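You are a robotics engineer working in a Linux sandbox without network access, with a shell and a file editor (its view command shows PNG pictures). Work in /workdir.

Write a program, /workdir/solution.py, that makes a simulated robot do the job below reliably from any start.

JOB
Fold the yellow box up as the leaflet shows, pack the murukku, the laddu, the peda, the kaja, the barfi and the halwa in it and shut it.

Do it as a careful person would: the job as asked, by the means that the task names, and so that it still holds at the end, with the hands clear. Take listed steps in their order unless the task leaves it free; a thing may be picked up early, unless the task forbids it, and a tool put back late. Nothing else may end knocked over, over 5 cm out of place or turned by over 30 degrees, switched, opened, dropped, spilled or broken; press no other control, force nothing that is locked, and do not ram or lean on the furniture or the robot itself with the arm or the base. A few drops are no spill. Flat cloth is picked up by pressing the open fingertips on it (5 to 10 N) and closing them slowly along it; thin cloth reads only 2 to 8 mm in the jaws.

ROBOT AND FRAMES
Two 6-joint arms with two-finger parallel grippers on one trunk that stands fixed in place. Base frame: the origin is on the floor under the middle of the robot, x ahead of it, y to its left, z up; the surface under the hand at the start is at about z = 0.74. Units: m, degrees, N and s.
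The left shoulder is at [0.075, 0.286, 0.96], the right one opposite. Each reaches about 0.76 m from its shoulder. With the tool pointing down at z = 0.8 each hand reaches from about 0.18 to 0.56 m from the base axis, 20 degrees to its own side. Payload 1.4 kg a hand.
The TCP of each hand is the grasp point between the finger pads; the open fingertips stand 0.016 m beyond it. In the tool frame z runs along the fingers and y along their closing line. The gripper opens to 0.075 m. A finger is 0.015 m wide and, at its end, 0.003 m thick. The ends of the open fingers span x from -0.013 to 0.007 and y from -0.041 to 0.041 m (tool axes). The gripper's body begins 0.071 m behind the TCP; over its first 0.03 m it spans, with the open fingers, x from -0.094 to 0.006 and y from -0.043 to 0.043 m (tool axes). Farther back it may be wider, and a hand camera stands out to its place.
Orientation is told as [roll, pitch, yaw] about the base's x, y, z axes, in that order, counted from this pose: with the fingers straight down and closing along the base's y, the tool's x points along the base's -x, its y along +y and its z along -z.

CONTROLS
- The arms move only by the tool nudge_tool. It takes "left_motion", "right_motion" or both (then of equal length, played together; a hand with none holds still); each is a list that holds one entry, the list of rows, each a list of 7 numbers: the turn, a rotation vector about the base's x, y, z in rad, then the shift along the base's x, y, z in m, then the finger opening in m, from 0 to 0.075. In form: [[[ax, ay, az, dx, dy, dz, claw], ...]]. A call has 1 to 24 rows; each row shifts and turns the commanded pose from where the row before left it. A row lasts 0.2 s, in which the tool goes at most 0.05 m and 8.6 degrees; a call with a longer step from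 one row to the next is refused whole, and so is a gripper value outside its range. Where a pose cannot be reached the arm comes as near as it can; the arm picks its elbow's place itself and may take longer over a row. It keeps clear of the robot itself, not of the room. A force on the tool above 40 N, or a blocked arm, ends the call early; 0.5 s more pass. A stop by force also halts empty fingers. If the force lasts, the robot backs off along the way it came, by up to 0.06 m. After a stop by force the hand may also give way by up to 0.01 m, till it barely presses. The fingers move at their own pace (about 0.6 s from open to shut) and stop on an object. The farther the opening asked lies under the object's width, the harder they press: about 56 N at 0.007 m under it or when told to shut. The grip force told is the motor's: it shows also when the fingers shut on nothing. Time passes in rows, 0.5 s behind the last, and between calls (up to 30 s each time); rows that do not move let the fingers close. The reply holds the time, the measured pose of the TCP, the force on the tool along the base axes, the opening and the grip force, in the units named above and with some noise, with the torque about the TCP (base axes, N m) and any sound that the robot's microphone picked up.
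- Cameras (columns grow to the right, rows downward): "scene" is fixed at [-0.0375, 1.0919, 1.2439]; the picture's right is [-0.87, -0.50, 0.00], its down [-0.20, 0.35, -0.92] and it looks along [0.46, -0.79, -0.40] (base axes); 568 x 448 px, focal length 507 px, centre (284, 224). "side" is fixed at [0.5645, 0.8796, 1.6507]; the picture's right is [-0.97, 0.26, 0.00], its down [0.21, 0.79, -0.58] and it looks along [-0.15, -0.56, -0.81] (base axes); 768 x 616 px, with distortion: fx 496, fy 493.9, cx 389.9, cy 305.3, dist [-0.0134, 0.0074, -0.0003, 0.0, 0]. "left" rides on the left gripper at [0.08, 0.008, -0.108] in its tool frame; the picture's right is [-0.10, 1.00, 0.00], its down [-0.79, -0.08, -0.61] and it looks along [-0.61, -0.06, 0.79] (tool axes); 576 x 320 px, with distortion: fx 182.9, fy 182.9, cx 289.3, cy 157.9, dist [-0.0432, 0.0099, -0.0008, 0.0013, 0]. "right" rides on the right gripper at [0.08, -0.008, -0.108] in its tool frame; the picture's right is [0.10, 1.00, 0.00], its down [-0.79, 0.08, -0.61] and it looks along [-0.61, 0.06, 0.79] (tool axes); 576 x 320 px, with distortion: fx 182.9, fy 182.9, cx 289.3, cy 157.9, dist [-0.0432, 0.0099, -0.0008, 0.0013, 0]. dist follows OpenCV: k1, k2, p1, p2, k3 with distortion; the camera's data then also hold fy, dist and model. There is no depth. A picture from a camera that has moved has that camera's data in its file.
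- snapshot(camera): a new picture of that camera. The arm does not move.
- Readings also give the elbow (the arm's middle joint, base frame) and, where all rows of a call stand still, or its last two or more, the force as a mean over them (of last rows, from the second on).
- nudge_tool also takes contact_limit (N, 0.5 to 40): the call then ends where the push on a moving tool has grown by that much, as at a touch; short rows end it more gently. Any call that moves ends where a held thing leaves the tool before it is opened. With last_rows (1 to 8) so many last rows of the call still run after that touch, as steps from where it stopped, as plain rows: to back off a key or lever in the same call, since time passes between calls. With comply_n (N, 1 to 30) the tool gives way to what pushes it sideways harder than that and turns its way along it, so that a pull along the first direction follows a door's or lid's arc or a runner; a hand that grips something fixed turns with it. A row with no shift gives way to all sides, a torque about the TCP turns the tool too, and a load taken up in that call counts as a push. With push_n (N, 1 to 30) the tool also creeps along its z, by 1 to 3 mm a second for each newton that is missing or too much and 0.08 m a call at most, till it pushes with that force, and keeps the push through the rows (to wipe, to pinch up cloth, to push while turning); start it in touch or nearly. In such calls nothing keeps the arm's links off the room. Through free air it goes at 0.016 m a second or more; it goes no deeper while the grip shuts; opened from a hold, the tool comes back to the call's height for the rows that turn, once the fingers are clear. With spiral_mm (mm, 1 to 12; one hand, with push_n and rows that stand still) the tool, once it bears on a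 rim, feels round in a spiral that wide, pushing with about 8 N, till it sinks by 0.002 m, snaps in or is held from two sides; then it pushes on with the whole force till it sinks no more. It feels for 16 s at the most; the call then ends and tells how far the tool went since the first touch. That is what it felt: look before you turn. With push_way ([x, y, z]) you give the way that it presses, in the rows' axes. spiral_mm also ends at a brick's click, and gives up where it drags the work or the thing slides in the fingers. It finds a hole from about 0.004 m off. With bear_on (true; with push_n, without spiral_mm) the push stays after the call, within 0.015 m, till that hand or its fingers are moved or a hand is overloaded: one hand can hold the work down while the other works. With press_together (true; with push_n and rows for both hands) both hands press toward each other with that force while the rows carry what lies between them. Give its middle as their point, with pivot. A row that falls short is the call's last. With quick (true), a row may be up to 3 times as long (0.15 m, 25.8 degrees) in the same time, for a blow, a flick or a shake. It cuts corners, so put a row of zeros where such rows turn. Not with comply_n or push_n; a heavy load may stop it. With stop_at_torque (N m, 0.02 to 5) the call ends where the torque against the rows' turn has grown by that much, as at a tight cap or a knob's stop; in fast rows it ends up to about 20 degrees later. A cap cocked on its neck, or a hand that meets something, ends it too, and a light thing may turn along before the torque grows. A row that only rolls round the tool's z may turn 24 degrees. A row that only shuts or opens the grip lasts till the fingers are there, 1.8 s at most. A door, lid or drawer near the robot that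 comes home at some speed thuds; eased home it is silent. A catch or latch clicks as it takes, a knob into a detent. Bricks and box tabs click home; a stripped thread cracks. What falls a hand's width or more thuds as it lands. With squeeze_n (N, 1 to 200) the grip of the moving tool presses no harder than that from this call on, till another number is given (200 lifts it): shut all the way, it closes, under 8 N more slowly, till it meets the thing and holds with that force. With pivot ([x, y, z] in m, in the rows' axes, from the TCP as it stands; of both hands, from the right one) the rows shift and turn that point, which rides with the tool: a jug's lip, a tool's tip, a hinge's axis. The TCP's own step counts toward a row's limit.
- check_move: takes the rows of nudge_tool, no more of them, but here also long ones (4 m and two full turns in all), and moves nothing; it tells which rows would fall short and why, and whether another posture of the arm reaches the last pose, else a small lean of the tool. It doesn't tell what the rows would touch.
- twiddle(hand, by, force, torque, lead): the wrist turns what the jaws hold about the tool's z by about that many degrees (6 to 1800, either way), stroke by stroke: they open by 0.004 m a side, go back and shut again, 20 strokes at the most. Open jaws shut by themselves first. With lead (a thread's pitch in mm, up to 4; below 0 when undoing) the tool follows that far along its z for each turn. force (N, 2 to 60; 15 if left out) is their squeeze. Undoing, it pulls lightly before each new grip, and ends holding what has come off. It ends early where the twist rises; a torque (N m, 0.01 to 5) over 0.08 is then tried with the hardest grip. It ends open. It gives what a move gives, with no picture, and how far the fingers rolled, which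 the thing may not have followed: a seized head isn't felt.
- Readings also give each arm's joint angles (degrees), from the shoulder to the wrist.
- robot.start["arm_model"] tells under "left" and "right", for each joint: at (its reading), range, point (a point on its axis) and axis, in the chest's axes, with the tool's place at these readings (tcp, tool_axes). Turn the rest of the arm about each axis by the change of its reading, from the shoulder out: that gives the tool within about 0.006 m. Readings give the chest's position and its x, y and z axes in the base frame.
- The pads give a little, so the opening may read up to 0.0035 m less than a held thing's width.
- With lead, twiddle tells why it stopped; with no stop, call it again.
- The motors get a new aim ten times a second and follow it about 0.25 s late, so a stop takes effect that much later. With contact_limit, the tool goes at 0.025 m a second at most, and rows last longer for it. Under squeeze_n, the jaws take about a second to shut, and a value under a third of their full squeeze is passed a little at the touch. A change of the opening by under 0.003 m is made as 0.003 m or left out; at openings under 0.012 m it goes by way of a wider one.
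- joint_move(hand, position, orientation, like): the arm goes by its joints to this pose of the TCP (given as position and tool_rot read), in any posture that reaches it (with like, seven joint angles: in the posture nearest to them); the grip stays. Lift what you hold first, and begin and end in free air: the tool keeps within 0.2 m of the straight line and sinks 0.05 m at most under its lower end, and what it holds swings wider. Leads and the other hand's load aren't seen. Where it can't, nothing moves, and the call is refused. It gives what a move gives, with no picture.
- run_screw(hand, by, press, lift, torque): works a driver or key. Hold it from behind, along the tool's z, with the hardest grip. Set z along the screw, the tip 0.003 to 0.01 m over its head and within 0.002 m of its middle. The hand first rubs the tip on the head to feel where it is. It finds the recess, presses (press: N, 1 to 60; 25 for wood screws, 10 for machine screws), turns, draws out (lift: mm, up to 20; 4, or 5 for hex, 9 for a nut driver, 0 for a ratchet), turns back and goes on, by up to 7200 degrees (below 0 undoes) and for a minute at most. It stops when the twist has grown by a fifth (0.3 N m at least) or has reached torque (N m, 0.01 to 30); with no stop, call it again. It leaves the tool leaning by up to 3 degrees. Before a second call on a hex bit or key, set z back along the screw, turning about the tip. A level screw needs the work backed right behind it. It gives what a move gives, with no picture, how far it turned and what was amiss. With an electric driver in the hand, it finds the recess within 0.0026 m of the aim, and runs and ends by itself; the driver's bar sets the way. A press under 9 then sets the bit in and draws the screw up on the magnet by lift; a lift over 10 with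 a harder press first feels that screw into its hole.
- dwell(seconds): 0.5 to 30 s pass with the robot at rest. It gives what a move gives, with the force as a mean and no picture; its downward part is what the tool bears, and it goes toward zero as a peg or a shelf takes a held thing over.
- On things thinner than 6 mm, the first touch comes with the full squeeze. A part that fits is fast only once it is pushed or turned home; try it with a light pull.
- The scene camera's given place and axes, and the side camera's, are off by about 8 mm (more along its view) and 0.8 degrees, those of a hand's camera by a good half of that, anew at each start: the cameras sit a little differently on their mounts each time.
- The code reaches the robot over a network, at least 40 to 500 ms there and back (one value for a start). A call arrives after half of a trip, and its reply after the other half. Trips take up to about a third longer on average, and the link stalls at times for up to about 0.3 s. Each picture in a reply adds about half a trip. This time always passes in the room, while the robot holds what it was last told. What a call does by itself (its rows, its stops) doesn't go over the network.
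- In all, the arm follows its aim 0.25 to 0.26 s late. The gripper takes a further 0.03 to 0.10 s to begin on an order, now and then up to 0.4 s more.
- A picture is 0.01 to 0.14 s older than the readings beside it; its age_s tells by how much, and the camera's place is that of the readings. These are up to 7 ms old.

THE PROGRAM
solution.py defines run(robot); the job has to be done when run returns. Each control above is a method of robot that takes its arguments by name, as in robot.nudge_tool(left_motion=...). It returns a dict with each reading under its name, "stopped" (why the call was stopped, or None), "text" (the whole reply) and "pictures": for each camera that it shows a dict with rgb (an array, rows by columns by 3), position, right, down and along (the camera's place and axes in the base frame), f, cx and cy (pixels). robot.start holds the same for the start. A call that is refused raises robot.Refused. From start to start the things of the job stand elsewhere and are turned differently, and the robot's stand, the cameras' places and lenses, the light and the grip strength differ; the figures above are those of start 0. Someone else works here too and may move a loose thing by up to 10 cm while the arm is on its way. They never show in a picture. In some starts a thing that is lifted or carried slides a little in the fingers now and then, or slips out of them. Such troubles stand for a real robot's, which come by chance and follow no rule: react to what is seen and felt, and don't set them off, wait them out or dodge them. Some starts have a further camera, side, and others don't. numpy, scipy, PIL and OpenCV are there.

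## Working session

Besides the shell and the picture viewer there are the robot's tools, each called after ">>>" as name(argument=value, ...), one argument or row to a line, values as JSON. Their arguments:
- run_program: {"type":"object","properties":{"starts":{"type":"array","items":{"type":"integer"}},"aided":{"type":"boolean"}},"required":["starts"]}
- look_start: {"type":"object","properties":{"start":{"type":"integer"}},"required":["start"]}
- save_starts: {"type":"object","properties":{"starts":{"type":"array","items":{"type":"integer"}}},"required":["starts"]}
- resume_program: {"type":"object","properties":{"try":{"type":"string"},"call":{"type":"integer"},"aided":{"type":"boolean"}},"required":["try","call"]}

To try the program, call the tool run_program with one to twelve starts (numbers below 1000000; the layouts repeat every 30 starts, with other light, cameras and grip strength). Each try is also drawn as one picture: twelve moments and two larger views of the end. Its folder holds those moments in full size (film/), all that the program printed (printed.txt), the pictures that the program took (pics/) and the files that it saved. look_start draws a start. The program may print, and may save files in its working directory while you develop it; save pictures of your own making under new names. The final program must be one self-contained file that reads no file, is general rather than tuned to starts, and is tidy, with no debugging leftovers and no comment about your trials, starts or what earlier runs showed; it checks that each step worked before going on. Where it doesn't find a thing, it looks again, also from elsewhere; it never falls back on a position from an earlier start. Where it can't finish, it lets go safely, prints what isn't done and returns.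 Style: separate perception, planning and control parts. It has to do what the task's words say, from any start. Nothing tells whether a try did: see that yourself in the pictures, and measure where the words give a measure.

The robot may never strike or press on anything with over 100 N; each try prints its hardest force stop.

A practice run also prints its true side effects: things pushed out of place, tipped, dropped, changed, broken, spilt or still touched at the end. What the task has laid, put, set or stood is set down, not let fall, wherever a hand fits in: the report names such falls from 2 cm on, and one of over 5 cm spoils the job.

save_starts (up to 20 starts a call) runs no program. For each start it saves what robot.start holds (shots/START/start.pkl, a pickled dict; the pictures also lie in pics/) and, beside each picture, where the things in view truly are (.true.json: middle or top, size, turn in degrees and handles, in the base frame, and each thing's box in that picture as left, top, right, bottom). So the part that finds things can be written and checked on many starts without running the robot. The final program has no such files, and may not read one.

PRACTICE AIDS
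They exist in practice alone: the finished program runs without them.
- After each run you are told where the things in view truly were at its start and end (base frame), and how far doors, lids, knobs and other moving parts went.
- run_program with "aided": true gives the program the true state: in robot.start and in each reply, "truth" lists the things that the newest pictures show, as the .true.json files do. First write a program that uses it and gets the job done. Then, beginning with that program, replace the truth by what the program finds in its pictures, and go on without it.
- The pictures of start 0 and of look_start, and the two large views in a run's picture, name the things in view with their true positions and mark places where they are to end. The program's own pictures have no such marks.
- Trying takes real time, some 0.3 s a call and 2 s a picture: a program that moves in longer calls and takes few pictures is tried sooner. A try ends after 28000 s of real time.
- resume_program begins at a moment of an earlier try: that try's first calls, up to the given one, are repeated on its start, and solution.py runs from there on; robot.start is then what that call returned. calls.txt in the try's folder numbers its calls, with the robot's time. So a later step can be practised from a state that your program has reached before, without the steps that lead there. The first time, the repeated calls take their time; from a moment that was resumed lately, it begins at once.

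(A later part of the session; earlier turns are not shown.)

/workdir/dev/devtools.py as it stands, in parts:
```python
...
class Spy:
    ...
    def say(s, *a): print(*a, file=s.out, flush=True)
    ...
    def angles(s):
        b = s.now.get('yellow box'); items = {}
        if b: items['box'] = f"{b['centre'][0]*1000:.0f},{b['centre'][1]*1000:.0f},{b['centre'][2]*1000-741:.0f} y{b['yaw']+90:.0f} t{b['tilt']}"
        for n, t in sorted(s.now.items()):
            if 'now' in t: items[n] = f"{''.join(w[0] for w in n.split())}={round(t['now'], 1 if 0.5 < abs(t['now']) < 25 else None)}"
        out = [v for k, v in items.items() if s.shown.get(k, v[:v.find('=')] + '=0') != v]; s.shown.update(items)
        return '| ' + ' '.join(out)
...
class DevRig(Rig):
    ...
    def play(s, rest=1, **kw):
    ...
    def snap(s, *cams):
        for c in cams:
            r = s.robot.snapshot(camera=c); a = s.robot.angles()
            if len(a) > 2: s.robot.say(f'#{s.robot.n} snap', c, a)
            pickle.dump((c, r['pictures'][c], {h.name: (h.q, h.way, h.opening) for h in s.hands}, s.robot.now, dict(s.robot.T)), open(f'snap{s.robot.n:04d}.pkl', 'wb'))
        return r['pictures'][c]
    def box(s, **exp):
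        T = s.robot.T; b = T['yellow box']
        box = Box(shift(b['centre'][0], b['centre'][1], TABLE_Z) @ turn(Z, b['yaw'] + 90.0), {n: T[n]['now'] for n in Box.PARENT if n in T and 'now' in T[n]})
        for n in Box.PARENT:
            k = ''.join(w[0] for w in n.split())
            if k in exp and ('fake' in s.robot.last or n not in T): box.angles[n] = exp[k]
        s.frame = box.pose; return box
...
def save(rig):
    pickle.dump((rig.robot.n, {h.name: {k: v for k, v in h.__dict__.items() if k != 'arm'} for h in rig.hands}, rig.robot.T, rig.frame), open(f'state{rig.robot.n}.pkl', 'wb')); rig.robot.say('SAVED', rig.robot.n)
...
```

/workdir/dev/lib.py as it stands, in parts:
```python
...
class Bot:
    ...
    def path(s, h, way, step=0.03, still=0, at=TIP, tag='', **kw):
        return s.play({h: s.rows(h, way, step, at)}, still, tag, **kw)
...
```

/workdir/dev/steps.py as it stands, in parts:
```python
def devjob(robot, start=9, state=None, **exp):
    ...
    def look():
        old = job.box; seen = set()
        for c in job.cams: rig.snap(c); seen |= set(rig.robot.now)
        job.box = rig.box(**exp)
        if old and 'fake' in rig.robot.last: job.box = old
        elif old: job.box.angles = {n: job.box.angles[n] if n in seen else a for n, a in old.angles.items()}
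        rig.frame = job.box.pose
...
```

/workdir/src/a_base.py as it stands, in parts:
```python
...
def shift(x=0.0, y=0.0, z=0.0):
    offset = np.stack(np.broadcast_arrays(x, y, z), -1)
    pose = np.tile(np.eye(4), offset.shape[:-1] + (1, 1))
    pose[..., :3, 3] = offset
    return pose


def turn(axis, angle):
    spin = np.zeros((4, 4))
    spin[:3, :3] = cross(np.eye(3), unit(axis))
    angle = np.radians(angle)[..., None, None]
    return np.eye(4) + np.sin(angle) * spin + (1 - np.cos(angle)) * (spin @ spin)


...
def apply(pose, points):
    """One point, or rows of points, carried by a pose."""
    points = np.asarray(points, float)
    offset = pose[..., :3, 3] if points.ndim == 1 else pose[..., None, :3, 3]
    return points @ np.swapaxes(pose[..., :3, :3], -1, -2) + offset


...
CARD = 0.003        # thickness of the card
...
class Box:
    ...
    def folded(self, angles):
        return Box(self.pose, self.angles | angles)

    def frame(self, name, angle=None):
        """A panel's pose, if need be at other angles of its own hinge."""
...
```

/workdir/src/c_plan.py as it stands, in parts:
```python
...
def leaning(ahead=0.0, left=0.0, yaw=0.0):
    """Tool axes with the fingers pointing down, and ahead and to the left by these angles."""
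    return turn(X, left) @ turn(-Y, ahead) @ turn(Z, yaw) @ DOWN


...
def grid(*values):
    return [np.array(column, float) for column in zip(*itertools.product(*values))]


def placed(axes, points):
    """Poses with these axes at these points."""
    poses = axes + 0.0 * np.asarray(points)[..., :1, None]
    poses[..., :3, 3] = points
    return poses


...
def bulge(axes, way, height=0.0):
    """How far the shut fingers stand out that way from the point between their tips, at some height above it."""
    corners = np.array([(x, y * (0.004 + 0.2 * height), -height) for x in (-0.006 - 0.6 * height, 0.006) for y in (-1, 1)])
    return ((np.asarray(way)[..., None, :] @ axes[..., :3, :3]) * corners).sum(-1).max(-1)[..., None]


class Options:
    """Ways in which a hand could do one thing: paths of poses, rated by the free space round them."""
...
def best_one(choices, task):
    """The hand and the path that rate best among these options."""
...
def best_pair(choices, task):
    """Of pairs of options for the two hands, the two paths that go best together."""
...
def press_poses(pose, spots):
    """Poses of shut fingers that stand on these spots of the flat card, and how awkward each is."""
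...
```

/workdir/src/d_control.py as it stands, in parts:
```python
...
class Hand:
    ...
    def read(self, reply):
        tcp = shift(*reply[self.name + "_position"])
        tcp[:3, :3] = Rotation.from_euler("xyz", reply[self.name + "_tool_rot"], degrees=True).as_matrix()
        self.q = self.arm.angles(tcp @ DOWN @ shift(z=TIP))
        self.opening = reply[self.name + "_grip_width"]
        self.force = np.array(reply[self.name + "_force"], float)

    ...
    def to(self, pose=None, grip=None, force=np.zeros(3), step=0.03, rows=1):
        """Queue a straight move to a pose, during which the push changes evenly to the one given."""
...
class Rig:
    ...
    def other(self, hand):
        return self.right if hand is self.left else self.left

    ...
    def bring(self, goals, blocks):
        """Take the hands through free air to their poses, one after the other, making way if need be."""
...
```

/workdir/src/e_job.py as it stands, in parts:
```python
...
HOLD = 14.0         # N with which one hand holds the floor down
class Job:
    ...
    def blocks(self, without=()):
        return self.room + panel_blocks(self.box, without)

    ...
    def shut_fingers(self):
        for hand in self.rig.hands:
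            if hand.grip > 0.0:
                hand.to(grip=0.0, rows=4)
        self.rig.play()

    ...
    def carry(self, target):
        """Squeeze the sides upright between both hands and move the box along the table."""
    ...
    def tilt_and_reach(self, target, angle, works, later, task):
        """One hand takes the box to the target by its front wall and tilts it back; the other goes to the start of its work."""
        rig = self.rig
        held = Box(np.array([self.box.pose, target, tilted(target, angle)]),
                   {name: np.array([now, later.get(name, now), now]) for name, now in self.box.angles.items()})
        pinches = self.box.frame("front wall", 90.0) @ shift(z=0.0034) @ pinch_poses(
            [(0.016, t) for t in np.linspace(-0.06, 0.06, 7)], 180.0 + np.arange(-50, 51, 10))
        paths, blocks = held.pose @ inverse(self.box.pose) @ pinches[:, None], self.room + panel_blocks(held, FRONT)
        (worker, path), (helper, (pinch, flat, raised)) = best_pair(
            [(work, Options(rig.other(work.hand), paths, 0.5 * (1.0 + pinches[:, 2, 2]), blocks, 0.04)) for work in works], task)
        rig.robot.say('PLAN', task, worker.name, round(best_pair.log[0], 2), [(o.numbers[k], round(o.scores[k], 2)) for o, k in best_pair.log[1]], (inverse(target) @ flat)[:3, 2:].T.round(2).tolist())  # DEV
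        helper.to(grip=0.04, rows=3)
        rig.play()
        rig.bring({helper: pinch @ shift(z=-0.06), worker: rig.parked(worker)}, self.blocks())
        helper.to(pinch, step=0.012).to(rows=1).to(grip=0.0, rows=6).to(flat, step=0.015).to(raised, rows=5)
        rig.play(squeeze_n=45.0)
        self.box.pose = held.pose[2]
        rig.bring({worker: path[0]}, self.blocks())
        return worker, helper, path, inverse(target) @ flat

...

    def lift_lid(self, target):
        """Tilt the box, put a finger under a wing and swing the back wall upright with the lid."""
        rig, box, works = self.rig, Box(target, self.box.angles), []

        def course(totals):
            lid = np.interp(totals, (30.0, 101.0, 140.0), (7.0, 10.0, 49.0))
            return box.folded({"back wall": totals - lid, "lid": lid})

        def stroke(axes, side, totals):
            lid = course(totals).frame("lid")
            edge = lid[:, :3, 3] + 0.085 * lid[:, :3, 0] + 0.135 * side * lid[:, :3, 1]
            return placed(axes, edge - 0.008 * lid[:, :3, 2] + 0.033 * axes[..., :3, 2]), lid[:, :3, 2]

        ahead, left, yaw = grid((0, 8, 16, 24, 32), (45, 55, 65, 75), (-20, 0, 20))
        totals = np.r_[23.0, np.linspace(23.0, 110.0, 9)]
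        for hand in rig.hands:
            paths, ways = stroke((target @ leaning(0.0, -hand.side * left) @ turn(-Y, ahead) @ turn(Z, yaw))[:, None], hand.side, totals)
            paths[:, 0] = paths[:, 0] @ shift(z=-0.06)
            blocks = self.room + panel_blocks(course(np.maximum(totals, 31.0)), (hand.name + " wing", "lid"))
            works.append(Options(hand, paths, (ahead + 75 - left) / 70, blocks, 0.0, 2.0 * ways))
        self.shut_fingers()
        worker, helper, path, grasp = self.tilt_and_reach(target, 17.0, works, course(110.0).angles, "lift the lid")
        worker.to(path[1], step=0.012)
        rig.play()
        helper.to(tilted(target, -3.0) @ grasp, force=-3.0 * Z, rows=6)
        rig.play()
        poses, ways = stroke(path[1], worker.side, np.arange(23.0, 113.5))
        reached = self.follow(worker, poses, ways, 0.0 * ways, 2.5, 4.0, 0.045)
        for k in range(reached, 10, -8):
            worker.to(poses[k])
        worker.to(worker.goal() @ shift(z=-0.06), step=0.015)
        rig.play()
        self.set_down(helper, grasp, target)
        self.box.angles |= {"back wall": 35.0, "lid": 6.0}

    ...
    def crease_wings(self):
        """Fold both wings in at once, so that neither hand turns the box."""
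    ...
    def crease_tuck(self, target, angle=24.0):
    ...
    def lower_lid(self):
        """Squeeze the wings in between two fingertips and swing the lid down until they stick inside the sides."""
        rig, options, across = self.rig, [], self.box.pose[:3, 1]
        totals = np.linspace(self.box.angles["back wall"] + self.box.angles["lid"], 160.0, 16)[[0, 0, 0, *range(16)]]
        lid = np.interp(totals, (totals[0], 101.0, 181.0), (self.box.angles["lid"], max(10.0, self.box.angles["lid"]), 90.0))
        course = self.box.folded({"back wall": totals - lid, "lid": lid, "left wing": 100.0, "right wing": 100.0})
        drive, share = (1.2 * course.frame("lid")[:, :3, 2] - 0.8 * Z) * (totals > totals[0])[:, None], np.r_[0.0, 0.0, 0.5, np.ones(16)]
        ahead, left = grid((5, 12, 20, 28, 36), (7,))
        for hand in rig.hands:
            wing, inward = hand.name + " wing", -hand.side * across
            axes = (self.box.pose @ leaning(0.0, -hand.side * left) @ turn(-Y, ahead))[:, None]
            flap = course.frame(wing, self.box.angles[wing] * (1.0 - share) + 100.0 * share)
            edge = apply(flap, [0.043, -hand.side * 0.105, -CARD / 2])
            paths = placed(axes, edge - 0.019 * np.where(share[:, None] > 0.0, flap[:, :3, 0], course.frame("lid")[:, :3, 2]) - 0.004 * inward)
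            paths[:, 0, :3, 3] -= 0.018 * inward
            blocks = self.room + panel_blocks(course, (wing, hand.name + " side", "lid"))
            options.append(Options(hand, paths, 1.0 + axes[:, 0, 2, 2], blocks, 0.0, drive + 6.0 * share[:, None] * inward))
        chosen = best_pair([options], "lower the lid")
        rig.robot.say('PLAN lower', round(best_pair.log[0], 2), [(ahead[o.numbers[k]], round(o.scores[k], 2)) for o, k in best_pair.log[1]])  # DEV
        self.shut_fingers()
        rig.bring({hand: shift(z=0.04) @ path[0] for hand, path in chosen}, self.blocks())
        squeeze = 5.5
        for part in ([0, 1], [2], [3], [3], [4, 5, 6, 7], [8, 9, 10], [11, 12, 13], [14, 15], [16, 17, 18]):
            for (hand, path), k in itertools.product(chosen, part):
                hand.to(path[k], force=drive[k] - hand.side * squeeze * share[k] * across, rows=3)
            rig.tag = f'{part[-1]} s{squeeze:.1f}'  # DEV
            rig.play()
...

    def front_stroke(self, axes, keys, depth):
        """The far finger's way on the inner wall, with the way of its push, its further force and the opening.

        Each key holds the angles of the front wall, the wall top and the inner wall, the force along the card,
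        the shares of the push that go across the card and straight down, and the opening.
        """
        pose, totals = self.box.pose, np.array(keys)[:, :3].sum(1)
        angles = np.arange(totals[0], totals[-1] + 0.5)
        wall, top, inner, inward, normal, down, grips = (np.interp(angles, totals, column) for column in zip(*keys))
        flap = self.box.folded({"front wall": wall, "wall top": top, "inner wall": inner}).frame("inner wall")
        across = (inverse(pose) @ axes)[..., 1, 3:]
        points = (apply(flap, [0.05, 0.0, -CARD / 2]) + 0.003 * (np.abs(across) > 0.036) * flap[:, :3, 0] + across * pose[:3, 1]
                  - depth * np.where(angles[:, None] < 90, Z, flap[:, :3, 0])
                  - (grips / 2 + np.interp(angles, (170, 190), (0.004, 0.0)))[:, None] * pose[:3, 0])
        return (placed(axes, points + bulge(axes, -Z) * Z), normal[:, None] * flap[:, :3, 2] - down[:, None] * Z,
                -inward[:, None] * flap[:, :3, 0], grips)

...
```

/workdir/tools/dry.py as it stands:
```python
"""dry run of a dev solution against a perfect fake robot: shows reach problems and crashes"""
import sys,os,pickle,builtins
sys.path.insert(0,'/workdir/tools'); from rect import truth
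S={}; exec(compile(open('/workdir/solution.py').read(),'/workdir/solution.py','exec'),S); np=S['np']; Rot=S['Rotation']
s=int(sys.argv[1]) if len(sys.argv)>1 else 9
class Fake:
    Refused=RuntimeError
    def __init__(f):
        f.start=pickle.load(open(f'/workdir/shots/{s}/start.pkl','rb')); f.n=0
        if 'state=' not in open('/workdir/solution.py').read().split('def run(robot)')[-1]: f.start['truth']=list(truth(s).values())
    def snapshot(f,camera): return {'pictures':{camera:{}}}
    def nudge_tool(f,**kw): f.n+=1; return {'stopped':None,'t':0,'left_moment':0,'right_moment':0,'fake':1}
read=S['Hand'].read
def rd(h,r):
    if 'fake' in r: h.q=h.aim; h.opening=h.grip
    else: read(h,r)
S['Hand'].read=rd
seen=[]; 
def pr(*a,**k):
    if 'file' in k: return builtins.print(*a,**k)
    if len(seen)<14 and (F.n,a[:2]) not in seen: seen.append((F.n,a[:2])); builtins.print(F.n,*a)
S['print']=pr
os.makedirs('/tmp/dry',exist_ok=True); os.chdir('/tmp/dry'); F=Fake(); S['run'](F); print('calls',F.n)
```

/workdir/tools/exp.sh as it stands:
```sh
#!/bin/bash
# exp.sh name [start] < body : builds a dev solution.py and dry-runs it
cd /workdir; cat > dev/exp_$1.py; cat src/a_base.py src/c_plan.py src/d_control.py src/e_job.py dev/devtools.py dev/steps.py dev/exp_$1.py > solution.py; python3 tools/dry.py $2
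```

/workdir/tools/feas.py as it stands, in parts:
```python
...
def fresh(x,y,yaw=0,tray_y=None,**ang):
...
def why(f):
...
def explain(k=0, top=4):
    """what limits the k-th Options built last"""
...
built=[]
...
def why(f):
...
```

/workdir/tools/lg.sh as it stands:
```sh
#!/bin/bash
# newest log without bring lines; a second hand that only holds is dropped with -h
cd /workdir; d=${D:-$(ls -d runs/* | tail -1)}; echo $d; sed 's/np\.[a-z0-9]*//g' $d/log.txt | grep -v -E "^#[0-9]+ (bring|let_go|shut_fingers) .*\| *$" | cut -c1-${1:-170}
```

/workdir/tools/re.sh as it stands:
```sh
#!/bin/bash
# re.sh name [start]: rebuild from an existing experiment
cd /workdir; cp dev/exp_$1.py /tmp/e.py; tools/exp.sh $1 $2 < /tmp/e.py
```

```bash
cd /workdir && cat > /tmp/f.py <<'E'
exec(open('/workdir/tools/feas.py').read())
for y in (.14,):
  for x in (.33,.37):
    print(y,x,why(fresh(x,y,0,bw=34,l=4,lw=55,rw=55,tf=63)[0].lower_lid)); explain(0); explain(1)
E
python3 /tmp/f.py; ls runs/042_start9 runs/042_start9/pics runs/043_start9/pics | head -70
```

```text
0.14 0.33 X l5/0 r3/0
   left 0 ['b7[43, 175, 3]@9:-6', 'base@0:6', 'room@0:6']
   left 1 ['b7[43, 175, 3]@10:-7', 'base@18:20', 'stand@18:20']
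   left 2 ['b7[43, 175, 3]@11:-7', 'base@18:-4', 'stand@18:-4']
   left 3 ['base@18:-22', 'stand@18:-22', 'b7[43, 175, 3]@12:-7']
   right 2 ['base@1:-13', 'room@1:-13', 'b7[43, 175, 3]@10:-7']
   right 3 ['base@18:-22', 'stand@18:-22', 'b7[43, 175, 3]@11:-8']
   right 4 ['base@18:-35', 'stand@18:-35', 'b7[43, 175, 3]@12:-9']
0.14 0.37 X l4/0 r3/0
   left 1 ['b7[43, 175, 3]@10:-6', 'base@0:-4', 'room@0:-4']
   left 2 ['b7[43, 175, 3]@11:-7', 'base@0:30', 'room@0:30']
   left 3 ['b7[43, 175, 3]@12:-7', 'base@18:17', 'stand@18:17']
   left 4 ['b7[43, 175, 3]@13:-8', 'base@18:6', 'stand@18:6']
   right 4 ['b7[43, 175, 3]@12:-9', 'base@18:4', 'stand@18:4']
   right 2 ['base@0:-13', 'room@0:-13', 'b7[43, 175, 3]@10:-7']
   right 3 ['base@1:-13', 'room@1:-13', 'b7[43, 175, 3]@11:-8']
runs/042_start9:
calls.txt
data.pkl
film
film.png
log.txt
pics
printed.txt
snap0292.pkl
snap0293.pkl
snap0294.pkl
snap0302.pkl
snap0303.pkl
snap0304.pkl
snap0310.pkl
snap0311.pkl
snap0316.pkl
snap0317.pkl
snap0320.pkl
snap0321.pkl
snap0322.pkl
solution.py
state304.pkl
state322.pkl

runs/042_start9/pics:
343_right.json
343_right.png
349_side.json
349_side.png
350_scene.json
350_scene.png
351_right.json
351_right.png
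359_side.json
359_side.png
360_scene.json
360_scene.png
361_right.json
361_right.png
367_side.json
367_side.png
368_left.json
368_left.png
374_side.json
374_side.png
375_left.json
375_left.png
378_side.json
378_side.png
379_scene.json
379_scene.png
380_right.json
380_right.png

runs/043_start9/pics:
383_right.json
383_right.png
396_side.json
396_side.png
397_scene.json
397_scene.png
399_side.json
399_side.png
400_scene.json
400_scene.png
401_right.json
401_right.png
402_left.json
402_left.png
```

View /workdir/start0/pics/000_side.png

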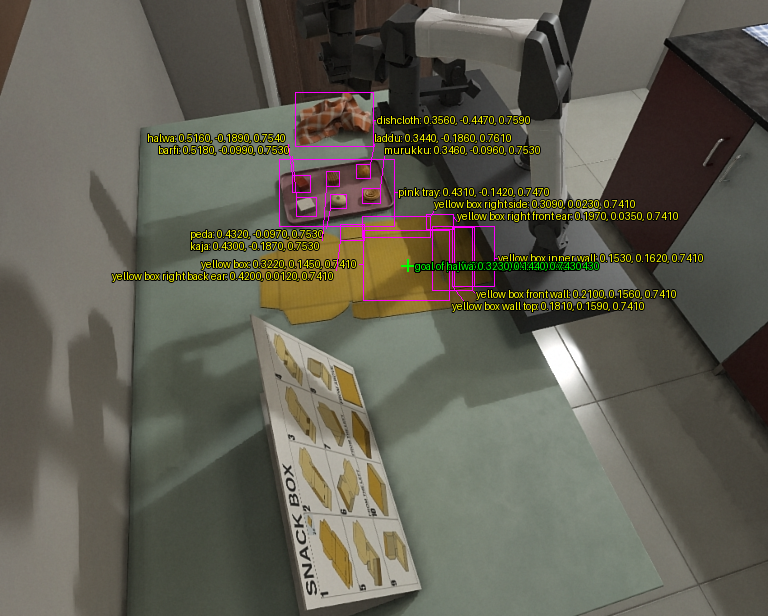

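```bash
cd /workdir && python3 - <<'E'
p='src/e_job.py'; s=open(p).read()
s=s.replace('''        ahead, left = grid((5, 12, 20, 28, 36), (7,))
''','''        first, last = grid((12, 20, 28, 36), (4, 12, 20))
        ahead = first[:, None] + np.outer(last - first, np.interp(totals, (totals[0], 130.0), (0.0, 1.0)))
        left = np.interp(totals, (45.0, 85.0, 130.0), (7.0, 17.0, 22.0))
''')
s=s.replace('''            axes = (self.box.pose @ leaning(0.0, -hand.side * left) @ turn(-Y, ahead))[:, None]
            flap = course''','''            axes = self.box.pose @ leaning(ahead, -hand.side * left)
            flap = course''')
s=s.replace("options.append(Options(hand, paths, 1.0 + axes[:, 0, 2, 2], blocks, 0.0, drive","options.append(Options(hand, paths, 1.0 + axes[:, :, 2, 2].mean(1), blocks, 0.0, drive")
s=s.replace("[(ahead[o.numbers[k]], round(o.scores[k], 2))","[(ahead[o.numbers[k], [0, -1]], round(o.scores[k], 2))")
s=s.replace('''    def front_stroke(self''','''    def tuck_in(self):
        """With one hand behind the box, the other pushes the tuck flap in with one finger and the lid down with the other."""
        rig, pose, opening = self.rig, self.box.pose, 0.036
        rest = self.box.angles["tuck flap"]
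        course = self.box.folded({"back wall": 90.0, "lid": np.array([48.0, 58.0, 67.0, 68.0, 69.0, 73.0, 77.0, 80.0]),
                                  "tuck flap": np.array([rest - 15.0, rest - 10.0, rest, 90.0, 116.0, 116.0, 112.0, 106.0])})
        forces = np.outer([0.0, 0.0, 0.0, 3.0, 5.5, 5.5, 5.5, 5.0], pose[:3, 0]) - np.outer([0.0, 0.0, 1.0, 1.0, 1.0, 3.0, 3.5, 3.5], Z)
        ahead, left, yaw, across = grid((25, 32), (-12, 0, 12), (-90, 90), (-0.04, 0.0, 0.04))
        axes = pose @ leaning(ahead, left, yaw)
        points = apply(course.frame("tuck flap"), [0.025, 0.0, -CARD / 2]) + across[:, None, None] * pose[:3, 1]
        paths = placed(axes[:, None], points - opening / 2 * (np.sign(yaw)[:, None] * axes[:, :3, 1])[:, None])
        costs = np.abs(left) / 60 + 3.0 * np.abs(across) + (32 - ahead) / 70
        ahead, left, yaw = grid((0, 8, 16), (-25, -12, 0, 12, 25), (-60, -30, 0, 30, 60))
        axes = pose @ leaning(ahead, left, yaw)
        stops = placed(axes, apply(pose, [0.089, 0.0, 0.03]) + np.maximum(bulge(axes, -pose[:3, 0]), bulge(axes, -pose[:3, 0], 0.024)) * pose[:3, 0])
        stops = np.stack([shift(*(0.012 * pose[:3, 0])) @ stops, stops], 1)
        (worker, path), (helper, (behind, stop)) = best_pair(
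            [(Options(hand, paths, costs, self.room, opening, forces), Options(rig.other(hand), stops, 1.0 + axes[:, 2, 2], self.room))
             for hand in rig.hands], "tuck the flap in")
        rig.robot.say('PLAN tuck', worker.name, round(best_pair.log[0], 2), [(o.numbers[k], round(o.scores[k], 2)) for o, k in best_pair.log[1]])  # DEV
        worker.to(grip=opening, rows=3)
        rig.play()
        rig.bring({helper: shift(z=0.06) @ behind, worker: path[0]}, self.blocks())
        helper.to(behind, step=0.015).to(stop, rows=3)
        rig.play()
        for part in ([1, 2], [3], [4], [5], [6], [7]):
            for k in part:
                worker.to(path[k], force=forces[k], rows=3)
                helper.to(force=-0.8 * forces[k] * [1, 1, 0], rows=3)
            rig.play()
            if k in (4, 7): rig.snap('side', 'scene')  # DEV
        worker.to(rows=2).to(path[-1] @ shift(z=-0.05), step=0.015)
        helper.to(rows=2).to(behind, rows=2).to(shift(z=0.06) @ behind)
        rig.play()
        self.box.angles |= {"lid": 79.0, "tuck flap": 96.0}

    def press_lid(self):
        rig = self.rig
        poses, costs = press_poses(self.box.pose @ shift(z=0.051), [(-0.062, 0.0)])
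        hand, (pose, above) = best_one([Options(hand, np.stack([poses, shift(z=0.06) @ poses], 1), costs, self.room) for hand in rig.hands], "press the lid")
        self.shut_fingers()
        rig.bring({hand: above}, self.blocks())
        hand.to(shift(z=0.03) @ pose, rows=2).to(pose, force=-4.0 * Z, rows=6)
        rig.play()
        for push in (7.0, 10.0, HOLD):
            hand.to(force=-push * Z, rows=3)
            rig.play()
        rig.snap('side', 'scene')  # DEV
        hand.to(rows=3).to(above, step=0.015)
        rig.play()

    def front_stroke(self''')
open(p,'w').write(s)
E
cat > /tmp/f.py <<'E'
exec(open('/workdir/tools/feas.py').read())
for y in (.03,.14,.24):
    print(y,[why(fresh(x,y,0,bw=34,l=4,lw=55,rw=55,tf=63)[0].lower_lid) for x in (.31,.34,.37,.40)])
    print(y,[why(fresh(x,y,0,bw=90,l=68,lw=89,rw=89,tf=63)[0].tuck_in) for x in (.31,.34,.37,.40)])
E
python3 /tmp/f.py
tools/exp.sh 23 <<'E'
@guarded
def run(robot):
    job, rig = devjob(robot, state='042_start9/state322.pkl'); L, R = rig.hands; job.cams = ('side', 'scene')
    job.box.angles['tuck flap'] = 63.
    job.lower_lid(); job.look(); save(rig)
    if job.box.angles['lid'] < 45: return
    job.tuck_in(); job.look(); save(rig)
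    job.press_lid(); job.look(); robot.dwell(seconds=10) if 'fake' not in rig.robot.last else 0; job.look(); save(rig)
E
grep PLAN /tmp/dry/log.txt
```

```text
0.03 ['X l5/0 r4/0', 'X l4/0 r4/0', 'X l4/0 r4/0', 'X l3/0 r3/0']
calls 32
PLAN lower 2.03 [(array([36., 20.]), np.float64(0.53)), (array([36., 20.]), np.float64(0.5))]
PLAN tuck left 2.74 [(np.int64(25), np.float64(1.0)), (np.int64(45), np.float64(0.74))]Traceback (most recent call last):
  File "/tmp/f.py", line 4, in <module>
    print(y,[why(fresh(x,y,0,bw=90,l=68,lw=89,rw=89,tf=63)[0].tuck_in) for x in (.31,.34,.37,.40)])
                 ^^^^^^^^^^^^^^^^^^^^^^^^^^^^^^^^^^^^^^^^^^^^^^^^^^^^
AttributeError: 'Job' object has no attribute 'tuck_in'
```

```bash
cd /workdir && python3 /tmp/f.py
```

```text
0.03 ['2.0l l12/8 r12/8', '2.0l l12/12 r12/9', '2.0l l12/9 r12/9', '2.0l l11/6 r11/6']
0.03 ['2.7l l18/15 r52/52 r18/9 l64/64', '2.9l l18/18 r47/42 r18/18 l56/55', '2.9l l18/18 r48/32 r18/18 l48/46', '2.9l l18/18 r49/20 r17/17 l45/32']
0.14 ['2.0l l12/8 r12/4', '2.0l l12/8 r12/6', '2.0l l12/9 r12/3', 'X l11/9 r12/0']
0.14 ['2.7l l19/15 r49/20 r10/7 l75/75', '2.9l l20/20 r50/12 r9/9 l74/74', '2.7l l22/22 r50/6 r9/8 l71/71', '2.7l l25/25 r50/2 r10/7 l62/61']
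0.24 ['X l12/4 r12/0', 'X l12/8 r12/0', 'X l9/9 r12/0', 'X l9/6 r12/0']
0.24 ['X l24/13 r40/0 r6/1 l75/75', 'X l32/32 r48/0 r6/0 l75/75', 'X l36/36 r50/0 r8/0 l75/75', 'X l36/36 r50/0 r9/0 l73/73']
```

>>> resume_program(
  try="042_start9",
  call=322,
  aided=true,
)

```text
start 9: the program ran to its end; ended at 705 s after 17 calls; force stops 0; side effects: none; picture: runs/045_start9/film.png
truly, at the start (base frame, m): yellow box middle [0.363, 0.128, 0.741], turned -82.0 degrees; murukku middle [0.351, -0.092, 0.753], turned -106.0 degrees; yellow box inside top [0.364, 0.128, 0.743], turned -82.0 degrees; laddu middle [0.349, -0.181, 0.761], turned -99.0 degrees; peda middle [0.437, -0.093, 0.753], turned -92.0 degrees; kaja middle [0.435, -0.183, 0.753], turned -85.0 degrees; barfi middle [0.523, -0.095, 0.753], turned -78.0 degrees; halwa middle [0.521, -0.185, 0.754], turned -71.0 degrees; yellow box right front ear middle [0.267, -0.008, 0.741], turned to -0.0 degrees (shut 90.0, open 0.0); yellow box front wall middle [0.251, 0.113, 0.741], turned to -0.0 degrees (shut 90.0, open 0.0); yellow box wall top middle [0.223, 0.109, 0.741], turned to -0.0 degrees (shut 90.0, open 0.0); yellow box inner wall middle [0.195, 0.105, 0.741], turned to -0.0 degrees (shut 90.0, open 0.0); yellow box right side middle [0.379, 0.006, 0.741], turned to 0.0 degrees (shut 90.0, open 0.0); pink tray middle [0.436, -0.138, 0.747], turned -91.0 degrees; dishcloth middle [0.356, -0.447, 0.759], its own corners [[0.314, -0.424, 0.741], [0.311, -0.503, 0.747], [0.453, -0.494, 0.742], [0.5, -0.372, 0.741]], 27% lying open; yellow box left front ear middle [0.235, 0.234, 0.741], turned to -0.0 degrees (shut 90.0, open 0.0)
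truly, at the end (base frame, m): yellow box middle [0.186, 0.137, 0.741], turned -89.0 degrees; murukku middle [0.351, -0.092, 0.753], turned -106.0 degrees; yellow box inside top [0.188, 0.137, 0.743], turned -89.0 degrees; laddu middle [0.349, -0.181, 0.761], turned -99.0 degrees; peda middle [0.437, -0.093, 0.753], turned -92.0 degrees; kaja middle [0.435, -0.183, 0.753], turned -85.0 degrees; barfi middle [0.523, -0.095, 0.753], turned -78.0 degrees; halwa middle [0.521, -0.185, 0.754], turned -71.0 degrees; yellow box left lid wing middle [0.376, 0.243, 0.829], turned to 54.7 degrees (shut 90.0, open 0.0); yellow box right lid wing middle [0.379, 0.037, 0.83], turned to 57.0 degrees (shut 90.0, open 0.0); yellow box right back ear middle [0.268, 0.071, 0.766], turned to 96.2 degrees (shut 90.0, open 0.0); yellow box lid middle [0.384, 0.14, 0.814], turned to 4.8 degrees (shut 90.0, open 0.0); yellow box left back ear middle [0.27, 0.206, 0.766], turned to 87.2 degrees (shut 90.0, open 0.0); yellow box lid flap middle [0.447, 0.141, 0.882], turned to 63.2 degrees (shut 90.0, open 0.0); yellow box back wall middle [0.295, 0.139, 0.754], turned to 30.3 degrees (shut 90.0, open 0.0); yellow box right side middle [0.188, 0.041, 0.767], turned to 91.5 degrees (shut 90.0, open 0.0)
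truly, parts that move: yellow box right front ear turns from 90 (shut) to 0 (open) degrees: -0 at the start, -0 to -0 on the way, -0 at the end; yellow box front wall turns from 90 (shut) to 0 (open) degrees: -0 at the start, -0 to 89.5 on the way, 89.5 at the end; yellow box wall top turns from 90 (shut) to 0 (open) degrees: -0 at the start, -0 to 79.8 on the way, 79.8 at the end; yellow box inner wall turns from 90 (shut) to 0 (open) degrees: -0 at the start, -0 to 99.3 on the way, 99.3 at the end; yellow box right side turns from 90 (shut) to 0 (open) degrees: 0 at the start, 0 to 91.5 on the way, 91.5 at the end; yellow box left front ear turns from 90 (shut) to 0 (open) degrees: -0 at the start, -0 to -0 on the way, -0 at the end; yellow box right back ear turns from 90 (shut) to 0 (open) degrees: 96.2 at the start, 96.2 to 96.2 on the way, 96.2 at the end; yellow box left side turns from 90 (shut) to 0 (open) degrees: 91.5 at the start, 91.5 to 91.5 on the way, 91.5 at the end
```

```bash
cd /workdir && tools/lg.sh 200; tools/mont.py last side scene -c 4 -w 380 -s=-4:
```

```text
runs/045_start9
PLAN lower 2.03 [(array([36., 20.]), (0.53)), (array([36., 20.]), (0.5))]
#323 shut_fingers l -79,239,210 e 0,-0,-1 0d F 2,-0,1 g0 r -87,-62,74 e -0,0,-0 1d F 2,2,-1 g0 | 369,141,0 y0 t0 bw=33 fw=90 iw=99 lbe=88 ls=92 rbe=96 rs=92 wt=80 
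#324 bring l 205,140,144 e 3,2,1 0d F 1,0,1 g0 | lw=55 l=3.6 tf=63 
#325 bring r 205,-141,144 e 1,2,4 0d F -4,-3,-1 g0 | rw=54 
#326 1 s5.5 l 205,122,104 e 6,3,3 1d F 0,0,2 g0 r 205,-122,104 e 3,-2,4 1d F -4,-3,-1 g0 |  
#327 2 s5.5 l 200,103,110 e 3,-3,-0 0d F 3,2,0 g0 r 200,-103,110 e 1,3,4 0d F -4,-5,-1 g0 | 364,140,1 y0 t0 bw=32 lw=85 l=3.7 rw=87 
#328 3 s5.5 l 200,94,111 e 3,-2,-0 0d F 1,4,-1 g0 r 200,-94,111 e -2,2,4 1d F -5,-8,-2 g0 | 363,140,0 y0 t0 lw=95 rw=102 
#329 3 s4.9 l 200,94,111 e 2,-3,-0 0d F 1,3,-1 g0 r 200,-94,111 e -2,3,3 1d F -2,-6,-0 g0 | 362,140,1 y0 t0 
#330 7 s4.3 l 125,94,153 e -8,-2,-9 3d F 3,3,-0 g0 r 125,-94,153 e -7,0,-8 2d F 3,-2,0 g0 | 315,138,4 y1 t2 bw=46 lw=94 l=4.7 rw=101 
#331 10 s4.0 l 60,94,155 e -12,-0,-9 3d F 2,3,-0 g0 r 60,-94,155 e -8,-1,-9 2d F 4,-1,0 g0 | 251,136,4 y2 t2 bw=47 lw=91 l=4.9 rw=99 
#332 13 s4.1 l 14,94,133 e -8,-1,-8 2d F 2,2,-0 g0 r 14,-94,133 e -4,-2,-6 2d F 3,-1,1 g0 | 190,132,1 y2 t0 bw=39 l=6.0 
#333 15 s4.3 l -6,94,109 e 2,0,-1 1d F 2,3,2 g0 r -6,-94,109 e 3,0,-0 1d F 3,-2,1 g0 | 163,131,1 y3 t0 bw=30 l=5.5 rw=100 
#334 18 s4.3 l -21,94,66 e 7,1,1 2d F 2,3,2 g0 r -21,-94,66 e 10,1,6 2d F 1,-3,2 g0 | bw=17.4 lbe=87 lw=92 l=6.2 rw=99 
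#337 lower_lid l -21,119,116 e 5,1,2 1d F 0,-1,-1 g0 r -21,-119,116 e 2,-1,2 1d F -0,-1,-2 g0 | 186,137,0 y1 t0 bw=35 lbe=88 lw=55 l=4.8 rw=58 
#338 snap side | bw=30 lbe=87 rw=57
SAVED 339
/workdir/runs/045_start9 4
```

View /workdir/view/a.png

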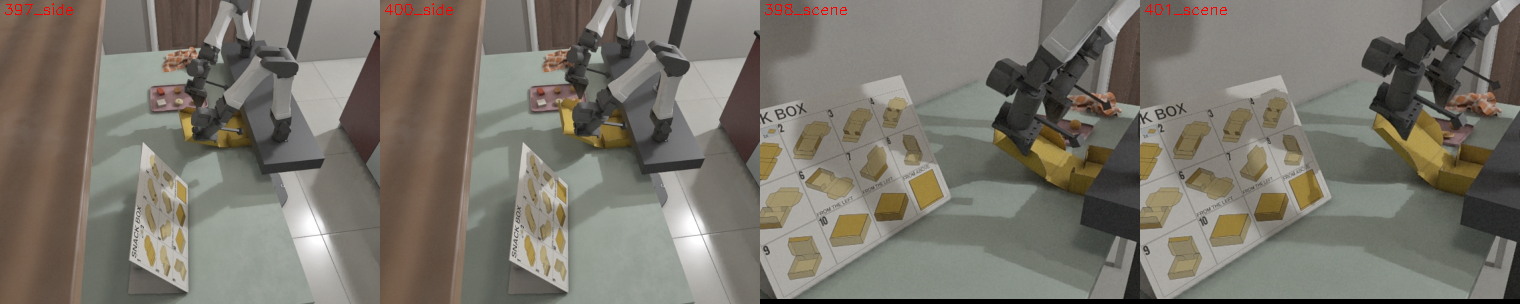

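```bash
cd /workdir
python3 - <<'E'
p='src/e_job.py'; s=open(p).read()
s=s.replace("def lift_lid(self, target):","def lift_lid(self, target, last=135.0):")
s=s.replace("totals = np.r_[23.0, np.linspace(23.0, 110.0, 9)]","totals = np.r_[23.0, np.linspace(23.0, last, 9)]")
s=s.replace("course(110.0).angles","course(last).angles").replace("np.arange(23.0, 113.5)","np.arange(23.0, last + 3.5)")
open(p,'w').write(s)
E
tools/re.sh 23; cat > /tmp/f.py <<'E'
exec(open('/workdir/tools/feas.py').read())
for y in (.03,.14,.2):
    print(y,'lift',[why(lambda: fresh(x,y,0)[0].lift_lid(shift(x,y,.74))) for x in (.34,.37,.40)])
    print(y,'wings',[why(fresh(x,y,0,bw=40,l=20)[0].crease_wings) for x in (.31,.34,.37,.40)])
    print(y,'tuck',[why(lambda: fresh(x,y,0,bw=40,l=20,lw=55,rw=55)[0].crease_tuck(shift(x,y,.74),2.)) for x in (.34,.37,.40)])
    print(y,'lower',[why(fresh(x,y,0,bw=40,l=20,lw=55,rw=55,tf=63)[0].lower_lid) for x in (.31,.34,.37,.40)])
    print(y,'tuckin',[why(fresh(x,y,0,bw=90,l=68,lw=89,rw=89,tf=63)[0].tuck_in) for x in (.31,.34,.37,.40)])
E
time python3 /tmp/f.py
```

```text
calls 32
0.03 lift ['1.7r l48/0 r60/20 r56/4 l65/5', '1.9r l50/0 r60/27 r54/1 l66/5', '1.9r l51/0 r60/25 r52/1 l65/4']
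0.03 wings ['2.1l l77/28 r75/65', '1.9l l74/22 r69/62', '1.8l l69/14 r64/52', '1.5l l67/7 r71/48']
0.03 tuck ['2.1r l42/13 r42/10 r56/51 l66/53', '2.1r l59/21 r54/11 r54/48 l66/53', '2.1r l62/11 r57/7 r52/46 l65/51']
0.03 lower ['2.0l l12/8 r12/8', '2.1l l12/12 r12/12', '2.1l l12/12 r12/12', '2.1l l12/9 r12/9']
0.03 tuckin ['2.7l l18/15 r52/52 r18/9 l64/64', '2.9l l18/18 r47/42 r18/18 l56/55', '2.9l l18/18 r48/32 r18/18 l48/46', '2.9l l18/18 r49/20 r17/17 l45/32']
0.14 lift ['1.6r l33/0 r60/23 r44/0 l103/4', 'X l36/0 r60/24 r43/0 l105/4', 'X l36/0 r60/19 r42/0 l108/2']
0.14 wings ['2.0l l68/27 r51/40', '1.9l l66/21 r62/32', '1.8l l66/12 r68/24', '1.8l l61/6 r72/17']
0.14 tuck ['2.2r l17/2 r43/4 r44/35 l107/67', '2.1r l26/10 r43/2 r43/32 l111/71', '2.0l l34/15 r43/0 r42/29 l112/74']
0.14 lower ['2.1l l12/8 r12/8', '2.1l l12/12 r12/9', '2.1l l12/12 r12/6', '2.1l l12/9 r12/3']
0.14 tuckin ['2.7l l19/15 r49/20 r10/7 l75/75', '2.9l l20/20 r50/12 r9/9 l74/74', '2.7l l22/22 r50/6 r9/8 l71/71', '2.7l l25/25 r50/2 r10/7 l62/61']
0.2 lift ['X l27/0 r60/19 r42/0 l117/3', 'X l30/0 r60/18 r42/0 l120/2', 'X l30/0 r60/12 r42/0 l122/2']
0.2 wings ['1.7l l56/25 r54/12', '1.7l l55/19 r60/10', '1.5l l52/10 r68/6', '1.4l l47/6 r76/2']
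0.2 tuck ['1.9r l11/2 r44/1 r42/25 l123/81', '1.7l l17/7 r45/0 r42/23 l126/84', '1.9l l20/14 r45/0 r42/20 l127/85']
0.2 lower ['2.1l l12/8 r12/4', '2.1l l12/8 r12/3', '2.0l l12/12 r12/3', 'X l9/9 r12/0']
0.2 tuckin ['2.2l l23/14 r46/6 r6/2 l75/75', '2.4l l27/27 r50/3 r6/2 l75/75', '2.4l l32/32 r50/1 r7/2 l75/75', '2.0r l34/34 r50/0 r9/2 l71/70']
real	1m1.142s
user	0m54.275s
sys	0m6.128s
```

```bash
cd /workdir && cat > /tmp/f.py <<'E'
exec(open('/workdir/tools/feas.py').read())
for y in (.14,.2):
  for last in (110,122,128,135):
    x=.36; job,rig=fresh(x,y,0); print(y,last,why(lambda: job.lift_lid(shift(x,y,.74),last)))
    hand,paths,costs,blocks,a,kw=built[3]; o=Options(hand,paths,costs,blocks,*a,**kw)
    print([(-(n//22*20-60), n//2%11*10-50, n%2, round(float(s),2)) for n,s in zip(o.numbers.tolist(),o.scores)][:12])
  explain(3,8)
E
time python3 /tmp/f.py
```

```text
0.14 110 2.7r l36/0 r60/23 r43/33 l105/65
[(0, 0, 0, 1.0), (20, 0, 0, 1.0), (-20, 0, 0, 1.0), (-40, 0, 0, 0.99), (20, 10, 0, 0.99), (0, -10, 0, 0.99), (60, 10, 0, 0.99), (40, 10, 0, 0.99), (-20, -10, 0, 0.99), (-20, 10, 0, 0.99), (-60, -10, 0, 0.99), (-40, -10, 0, 0.99)]
0.14 122 2.3r l36/0 r60/23 r43/2 l105/13
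[(-60, 0, 0, 0.79), (20, 20, 0, 0.62), (-40, 0, 0, 0.62), (0, 20, 0, 0.56), (40, 30, 0, 0.55), (-60, 10, 0, 0.55), (-20, 10, 0, 0.55), (-20, 20, 0, 0.54), (-40, 10, 0, 0.51), (40, 20, 0, 0.51), (0, 10, 0, 0.35), (60, 40, 0, 0.21)]
0.14 128 2.0r l36/0 r60/23 r43/0 l105/7
[(-60, 0, 0, 0.61), (-60, 10, 0, 0.55), (-20, 20, 0, 0.54), (-40, 10, 0, 0.51), (0, 20, 0, 0.15), (60, 40, 0, 0.1), (-20, 30, 0, 0.07)]
0.14 135 X l36/0 r60/23 r43/0 l105/4
[(-60, 10, 0, 0.55), (-20, 20, 0, 0.5), (-40, 10, 0, 0.33), (-20, 30, 0, 0.07)]
   left 144 ['b10[52, 170, 3]@2:5', 'b3[170, 190, 3]@2:16', 'b6[43, 175, 3]@1:17']
   left 102 ['b12[43, 151, 3]@1:4', 'b10[52, 170, 3]@2:5', 'b6[43, 175, 3]@1:11']
   left 122 ['b12[43, 151, 3]@1:2', 'b10[52, 170, 3]@2:4', 'b6[43, 175, 3]@1:4']
   left 104 ['b10[52, 170, 3]@0:0', 'b6[43, 175, 3]@1:8', 'b3[170, 190, 3]@2:16']
   left 82 ['b10[52, 170, 3]@2:-1', 'b6[43, 175, 3]@1:8', 'b3[170, 190, 3]@2:16']
   left 60 ['b10[52, 170, 3]@2:-2', 'b12[43, 151, 3]@1:3', 'b6[43, 175, 3]@1:8']
   left 146 ['b10[52, 170, 3]@2:-2', 'b6[43, 175, 3]@1:10', 'b3[170, 190, 3]@2:16']
   left 4 ['b6[43, 175, 3]@1:-2', 'b5[164, 184, 3]@1:2', 'b9[43, 151, 3]@1:5']
0.2 110 2.4r l27/0 r60/17 r42/24 l119/77
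[(-20, 0, 0, 1.0), (20, 10, 0, 0.99), (0, 10, 0, 0.99), (-20, 10, 0, 0.99), (-60, -10, 0, 0.99), (-40, 0, 0, 0.99), (-40, -10, 0, 0.98), (60, 20, 0, 0.97), (40, 20, 0, 0.97), (60, 30, 0, 0.93), (40, 10, 0, 0.93), (-20, -10, 0, 0.92)]
0.2 122 1.7r l27/0 r60/17 r42/2 l119/10
[(0, 20, 0, 0.53), (-60, 10, 0, 0.52), (-20, 20, 0, 0.51), (-60, 0, 0, 0.5), (-40, 10, 0, 0.49), (20, 20, 0, 0.26), (60, 40, 0, 0.2), (40, 30, 0, 0.15), (20, -30, 1, 0.07), (-20, 30, 0, 0.05)]
0.2 128 X l27/0 r60/17 r42/0 l119/3
[(-60, 10, 0, 0.52), (-20, 20, 0, 0.51), (-20, 30, 0, 0.05)]
0.2 135 X l27/0 r60/17 r42/0 l119/2
[(-60, 10, 0, 0.52), (-20, 30, 0, 0.05)]
   left 144 ['b10[52, 170, 3]@2:4', 'b12[43, 151, 3]@1:15', 'b3[170, 190, 3]@2:16']
   left 104 ['b10[52, 170, 3]@0:0', 'b6[43, 175, 3]@1:8', 'b3[170, 190, 3]@2:16']
   left 82 ['b10[52, 170, 3]@2:-1', 'b6[43, 175, 3]@1:8', 'b12[43, 151, 3]@1:12']
   left 102 ['b12[43, 151, 3]@1:-2', 'b10[52, 170, 3]@2:4', 'b6[43, 175, 3]@1:11']
   left 146 ['b10[52, 170, 3]@2:-2', 'b6[43, 175, 3]@1:11', 'b3[170, 190, 3]@2:16']
   left 5 ['b7[52, 170, 3]@0:-3', 'b6[43, 175, 3]@1:8', 'b3[170, 190, 3]@2:15']
   left 128 ['b10[52, 170, 3]@0:-3', 'b6[43, 175, 3]@1:8', 'b0[280, 200, 14]@0:16']
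   left 148 ['b10[52, 170, 3]@0:-3', 'b6[43, 175, 3]@1:8', 'b3[170, 190, 3]@2:16']
real	0m5.087s
user	0m4.827s
sys	0m0.330s
```

```bash
cd /workdir && sed -i 's/\[(0.016, t) for t in np.linspace(-0.06, 0.06, 7)\], 180.0 + np.arange(-50, 51, 10))/[(0.027, t) for t in np.linspace(-0.072, 0.072, 9)], 180.0 + np.arange(-50, 51, 10))/' src/e_job.py && tools/re.sh 23 && cat > /tmp/f.py <<'E'
exec(open('/workdir/tools/feas.py').read())
for y in (.03,.14,.2,.24):
  for last in (122,128,135):
    print(y,last,[why(lambda: fresh(x,y,0)[0].lift_lid(shift(x,y,.74),last)) for x in (.34,.38)])
E
time python3 /tmp/f.py
```

```text
calls 32
0.03 122 ['2.4r l48/0 r60/20 r69/19 l83/26', '2.6r l51/0 r60/26 r66/15 l84/20']
0.03 128 ['2.2r l48/0 r60/20 r69/13 l83/19', '2.4r l51/0 r60/26 r66/11 l84/14']
0.03 135 ['1.8r l48/0 r60/20 r69/7 l83/13', '2.1r l51/0 r60/26 r66/7 l84/11']
0.14 122 ['2.4r l33/0 r60/23 r55/12 l129/26', '2.3r l36/0 r60/22 r54/2 l134/26']
0.14 128 ['2.3r l33/0 r60/23 r55/2 l129/16', '2.3r l36/0 r60/22 r54/1 l134/16']
0.14 135 ['1.9r l33/0 r60/23 r55/5 l129/19', '2.0r l36/0 r60/22 r54/5 l134/17']
0.2 122 ['2.0r l27/0 r60/19 r53/20 l147/25', '2.1r l30/0 r60/18 r53/6 l154/20']
0.2 128 ['1.8r l27/0 r60/19 r53/2 l147/15', '1.9r l30/0 r60/18 r53/1 l154/14']
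0.2 135 ['1.9r l27/0 r60/19 r53/5 l147/14', '1.9r l30/0 r60/18 r53/4 l154/14']
0.24 122 ['1.9r l18/0 r60/14 r53/23 l155/18', '2.0r l23/0 r60/10 r54/10 l161/17']
0.24 128 ['1.9r l18/0 r60/14 r53/3 l155/13', '2.0r l24/0 r60/10 r54/1 l161/13']
0.24 135 ['1.8r l18/0 r60/14 r53/5 l155/12', '1.8r l24/0 r60/10 r54/5 l161/11']
real	0m18.474s
user	0m18.304s
sys	0m0.231s
```

```bash
cd /workdir && python3 - <<'E'
p='src/e_job.py'; s=open(p).read()
s=s.replace("def lift_lid(self, target, last=135.0):","def lift_lid(self, target, last=130.0):")
s=s.replace('''self.box.angles |= {"back wall": 35.0, "lid": 6.0}''','''self.box.angles |= {"back wall": 40.0, "lid": 17.0}''')
s=s.replace('''        lid = np.interp(totals, (totals[0], 101.0, 181.0), (self.box.angles["lid"], max(10.0, self.box.angles["lid"]), 90.0))''','''        lid = np.interp(totals, (totals[0], 95.0, 131.0, 181.0), (self.box.angles["lid"], 33.0, 41.0, 90.0))''')
s=s.replace('''        drive, share = (1.2 * course.frame("lid")[:, :3, 2] - 0.8 * Z) * (totals > totals[0])[:, None], np.r_[0.0, 0.0, 0.5, np.ones(16)]''','''        drive = -np.outer(np.interp(totals, (totals[0], 95.0, 131.0), (0.0, 1.2, 1.4)), Z) - np.outer(np.interp(totals, (totals[0], 85.0, 131.0), (0.0, 0.35, 0.1)), self.box.pose[:3, 0])
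        share = np.r_[0.0, 0.0, 0.5, np.ones(16)]''')
s=s.replace("left = np.interp(totals, (45.0, 85.0, 130.0), (7.0, 17.0, 22.0))","left = np.interp(totals, (50.0, 85.0, 130.0), (8.0, 17.0, 22.0))")
open(p,'w').write(s)
E
tools/exp.sh 24 <<'E'
@guarded
def run(robot):
    job, rig = devjob(robot, state='040_start9/state263.pkl'); L, R = rig.hands; job.cams = ('side', 'scene', 'right', 'left')
    job.lift_lid(shift(0.36, 0.14, 0.74)); job.look(); save(rig)
    job.shut_fingers(); job.carry(shift(0.335, 0.14, 0.74)); job.look()
    job.crease_wings(); job.look(); save(rig)
    job.crease_tuck(shift(0.345, 0.14, 0.74), 0.); job.look(); save(rig)
    job.lower_lid(); job.look(); save(rig)
    if job.box.angles['lid'] < 45: return
    job.tuck_in(); job.look(); save(rig)
    job.press_lid(); job.look(); robot.dwell(seconds=10) if 'fake' not in rig.robot.last else 0; job.look(); save(rig)
E
grep PLAN /tmp/dry/log.txt | sed 's/np\.[a-z0-9]*//g'
```

```text
calls 69
PLAN lift the lid right 2.26 [((19), (0.7)), ((184), (0.56))] [[0.0, -0.17, -0.98], [-0.08, -0.07, 0.03]]
PLAN crease the tuck flap left 2.12 [((120), (0.13)), ((189), (0.99))] [[0.0, 0.17, -0.98], [-0.08, -0.07, 0.03]]
PLAN lower 2.08 [(array([36., 12.]), (0.54)), (array([28.,  4.]), (0.53))]
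PLAN tuck left 2.87 [((25), (1.0)), ((73), (0.87))]
```

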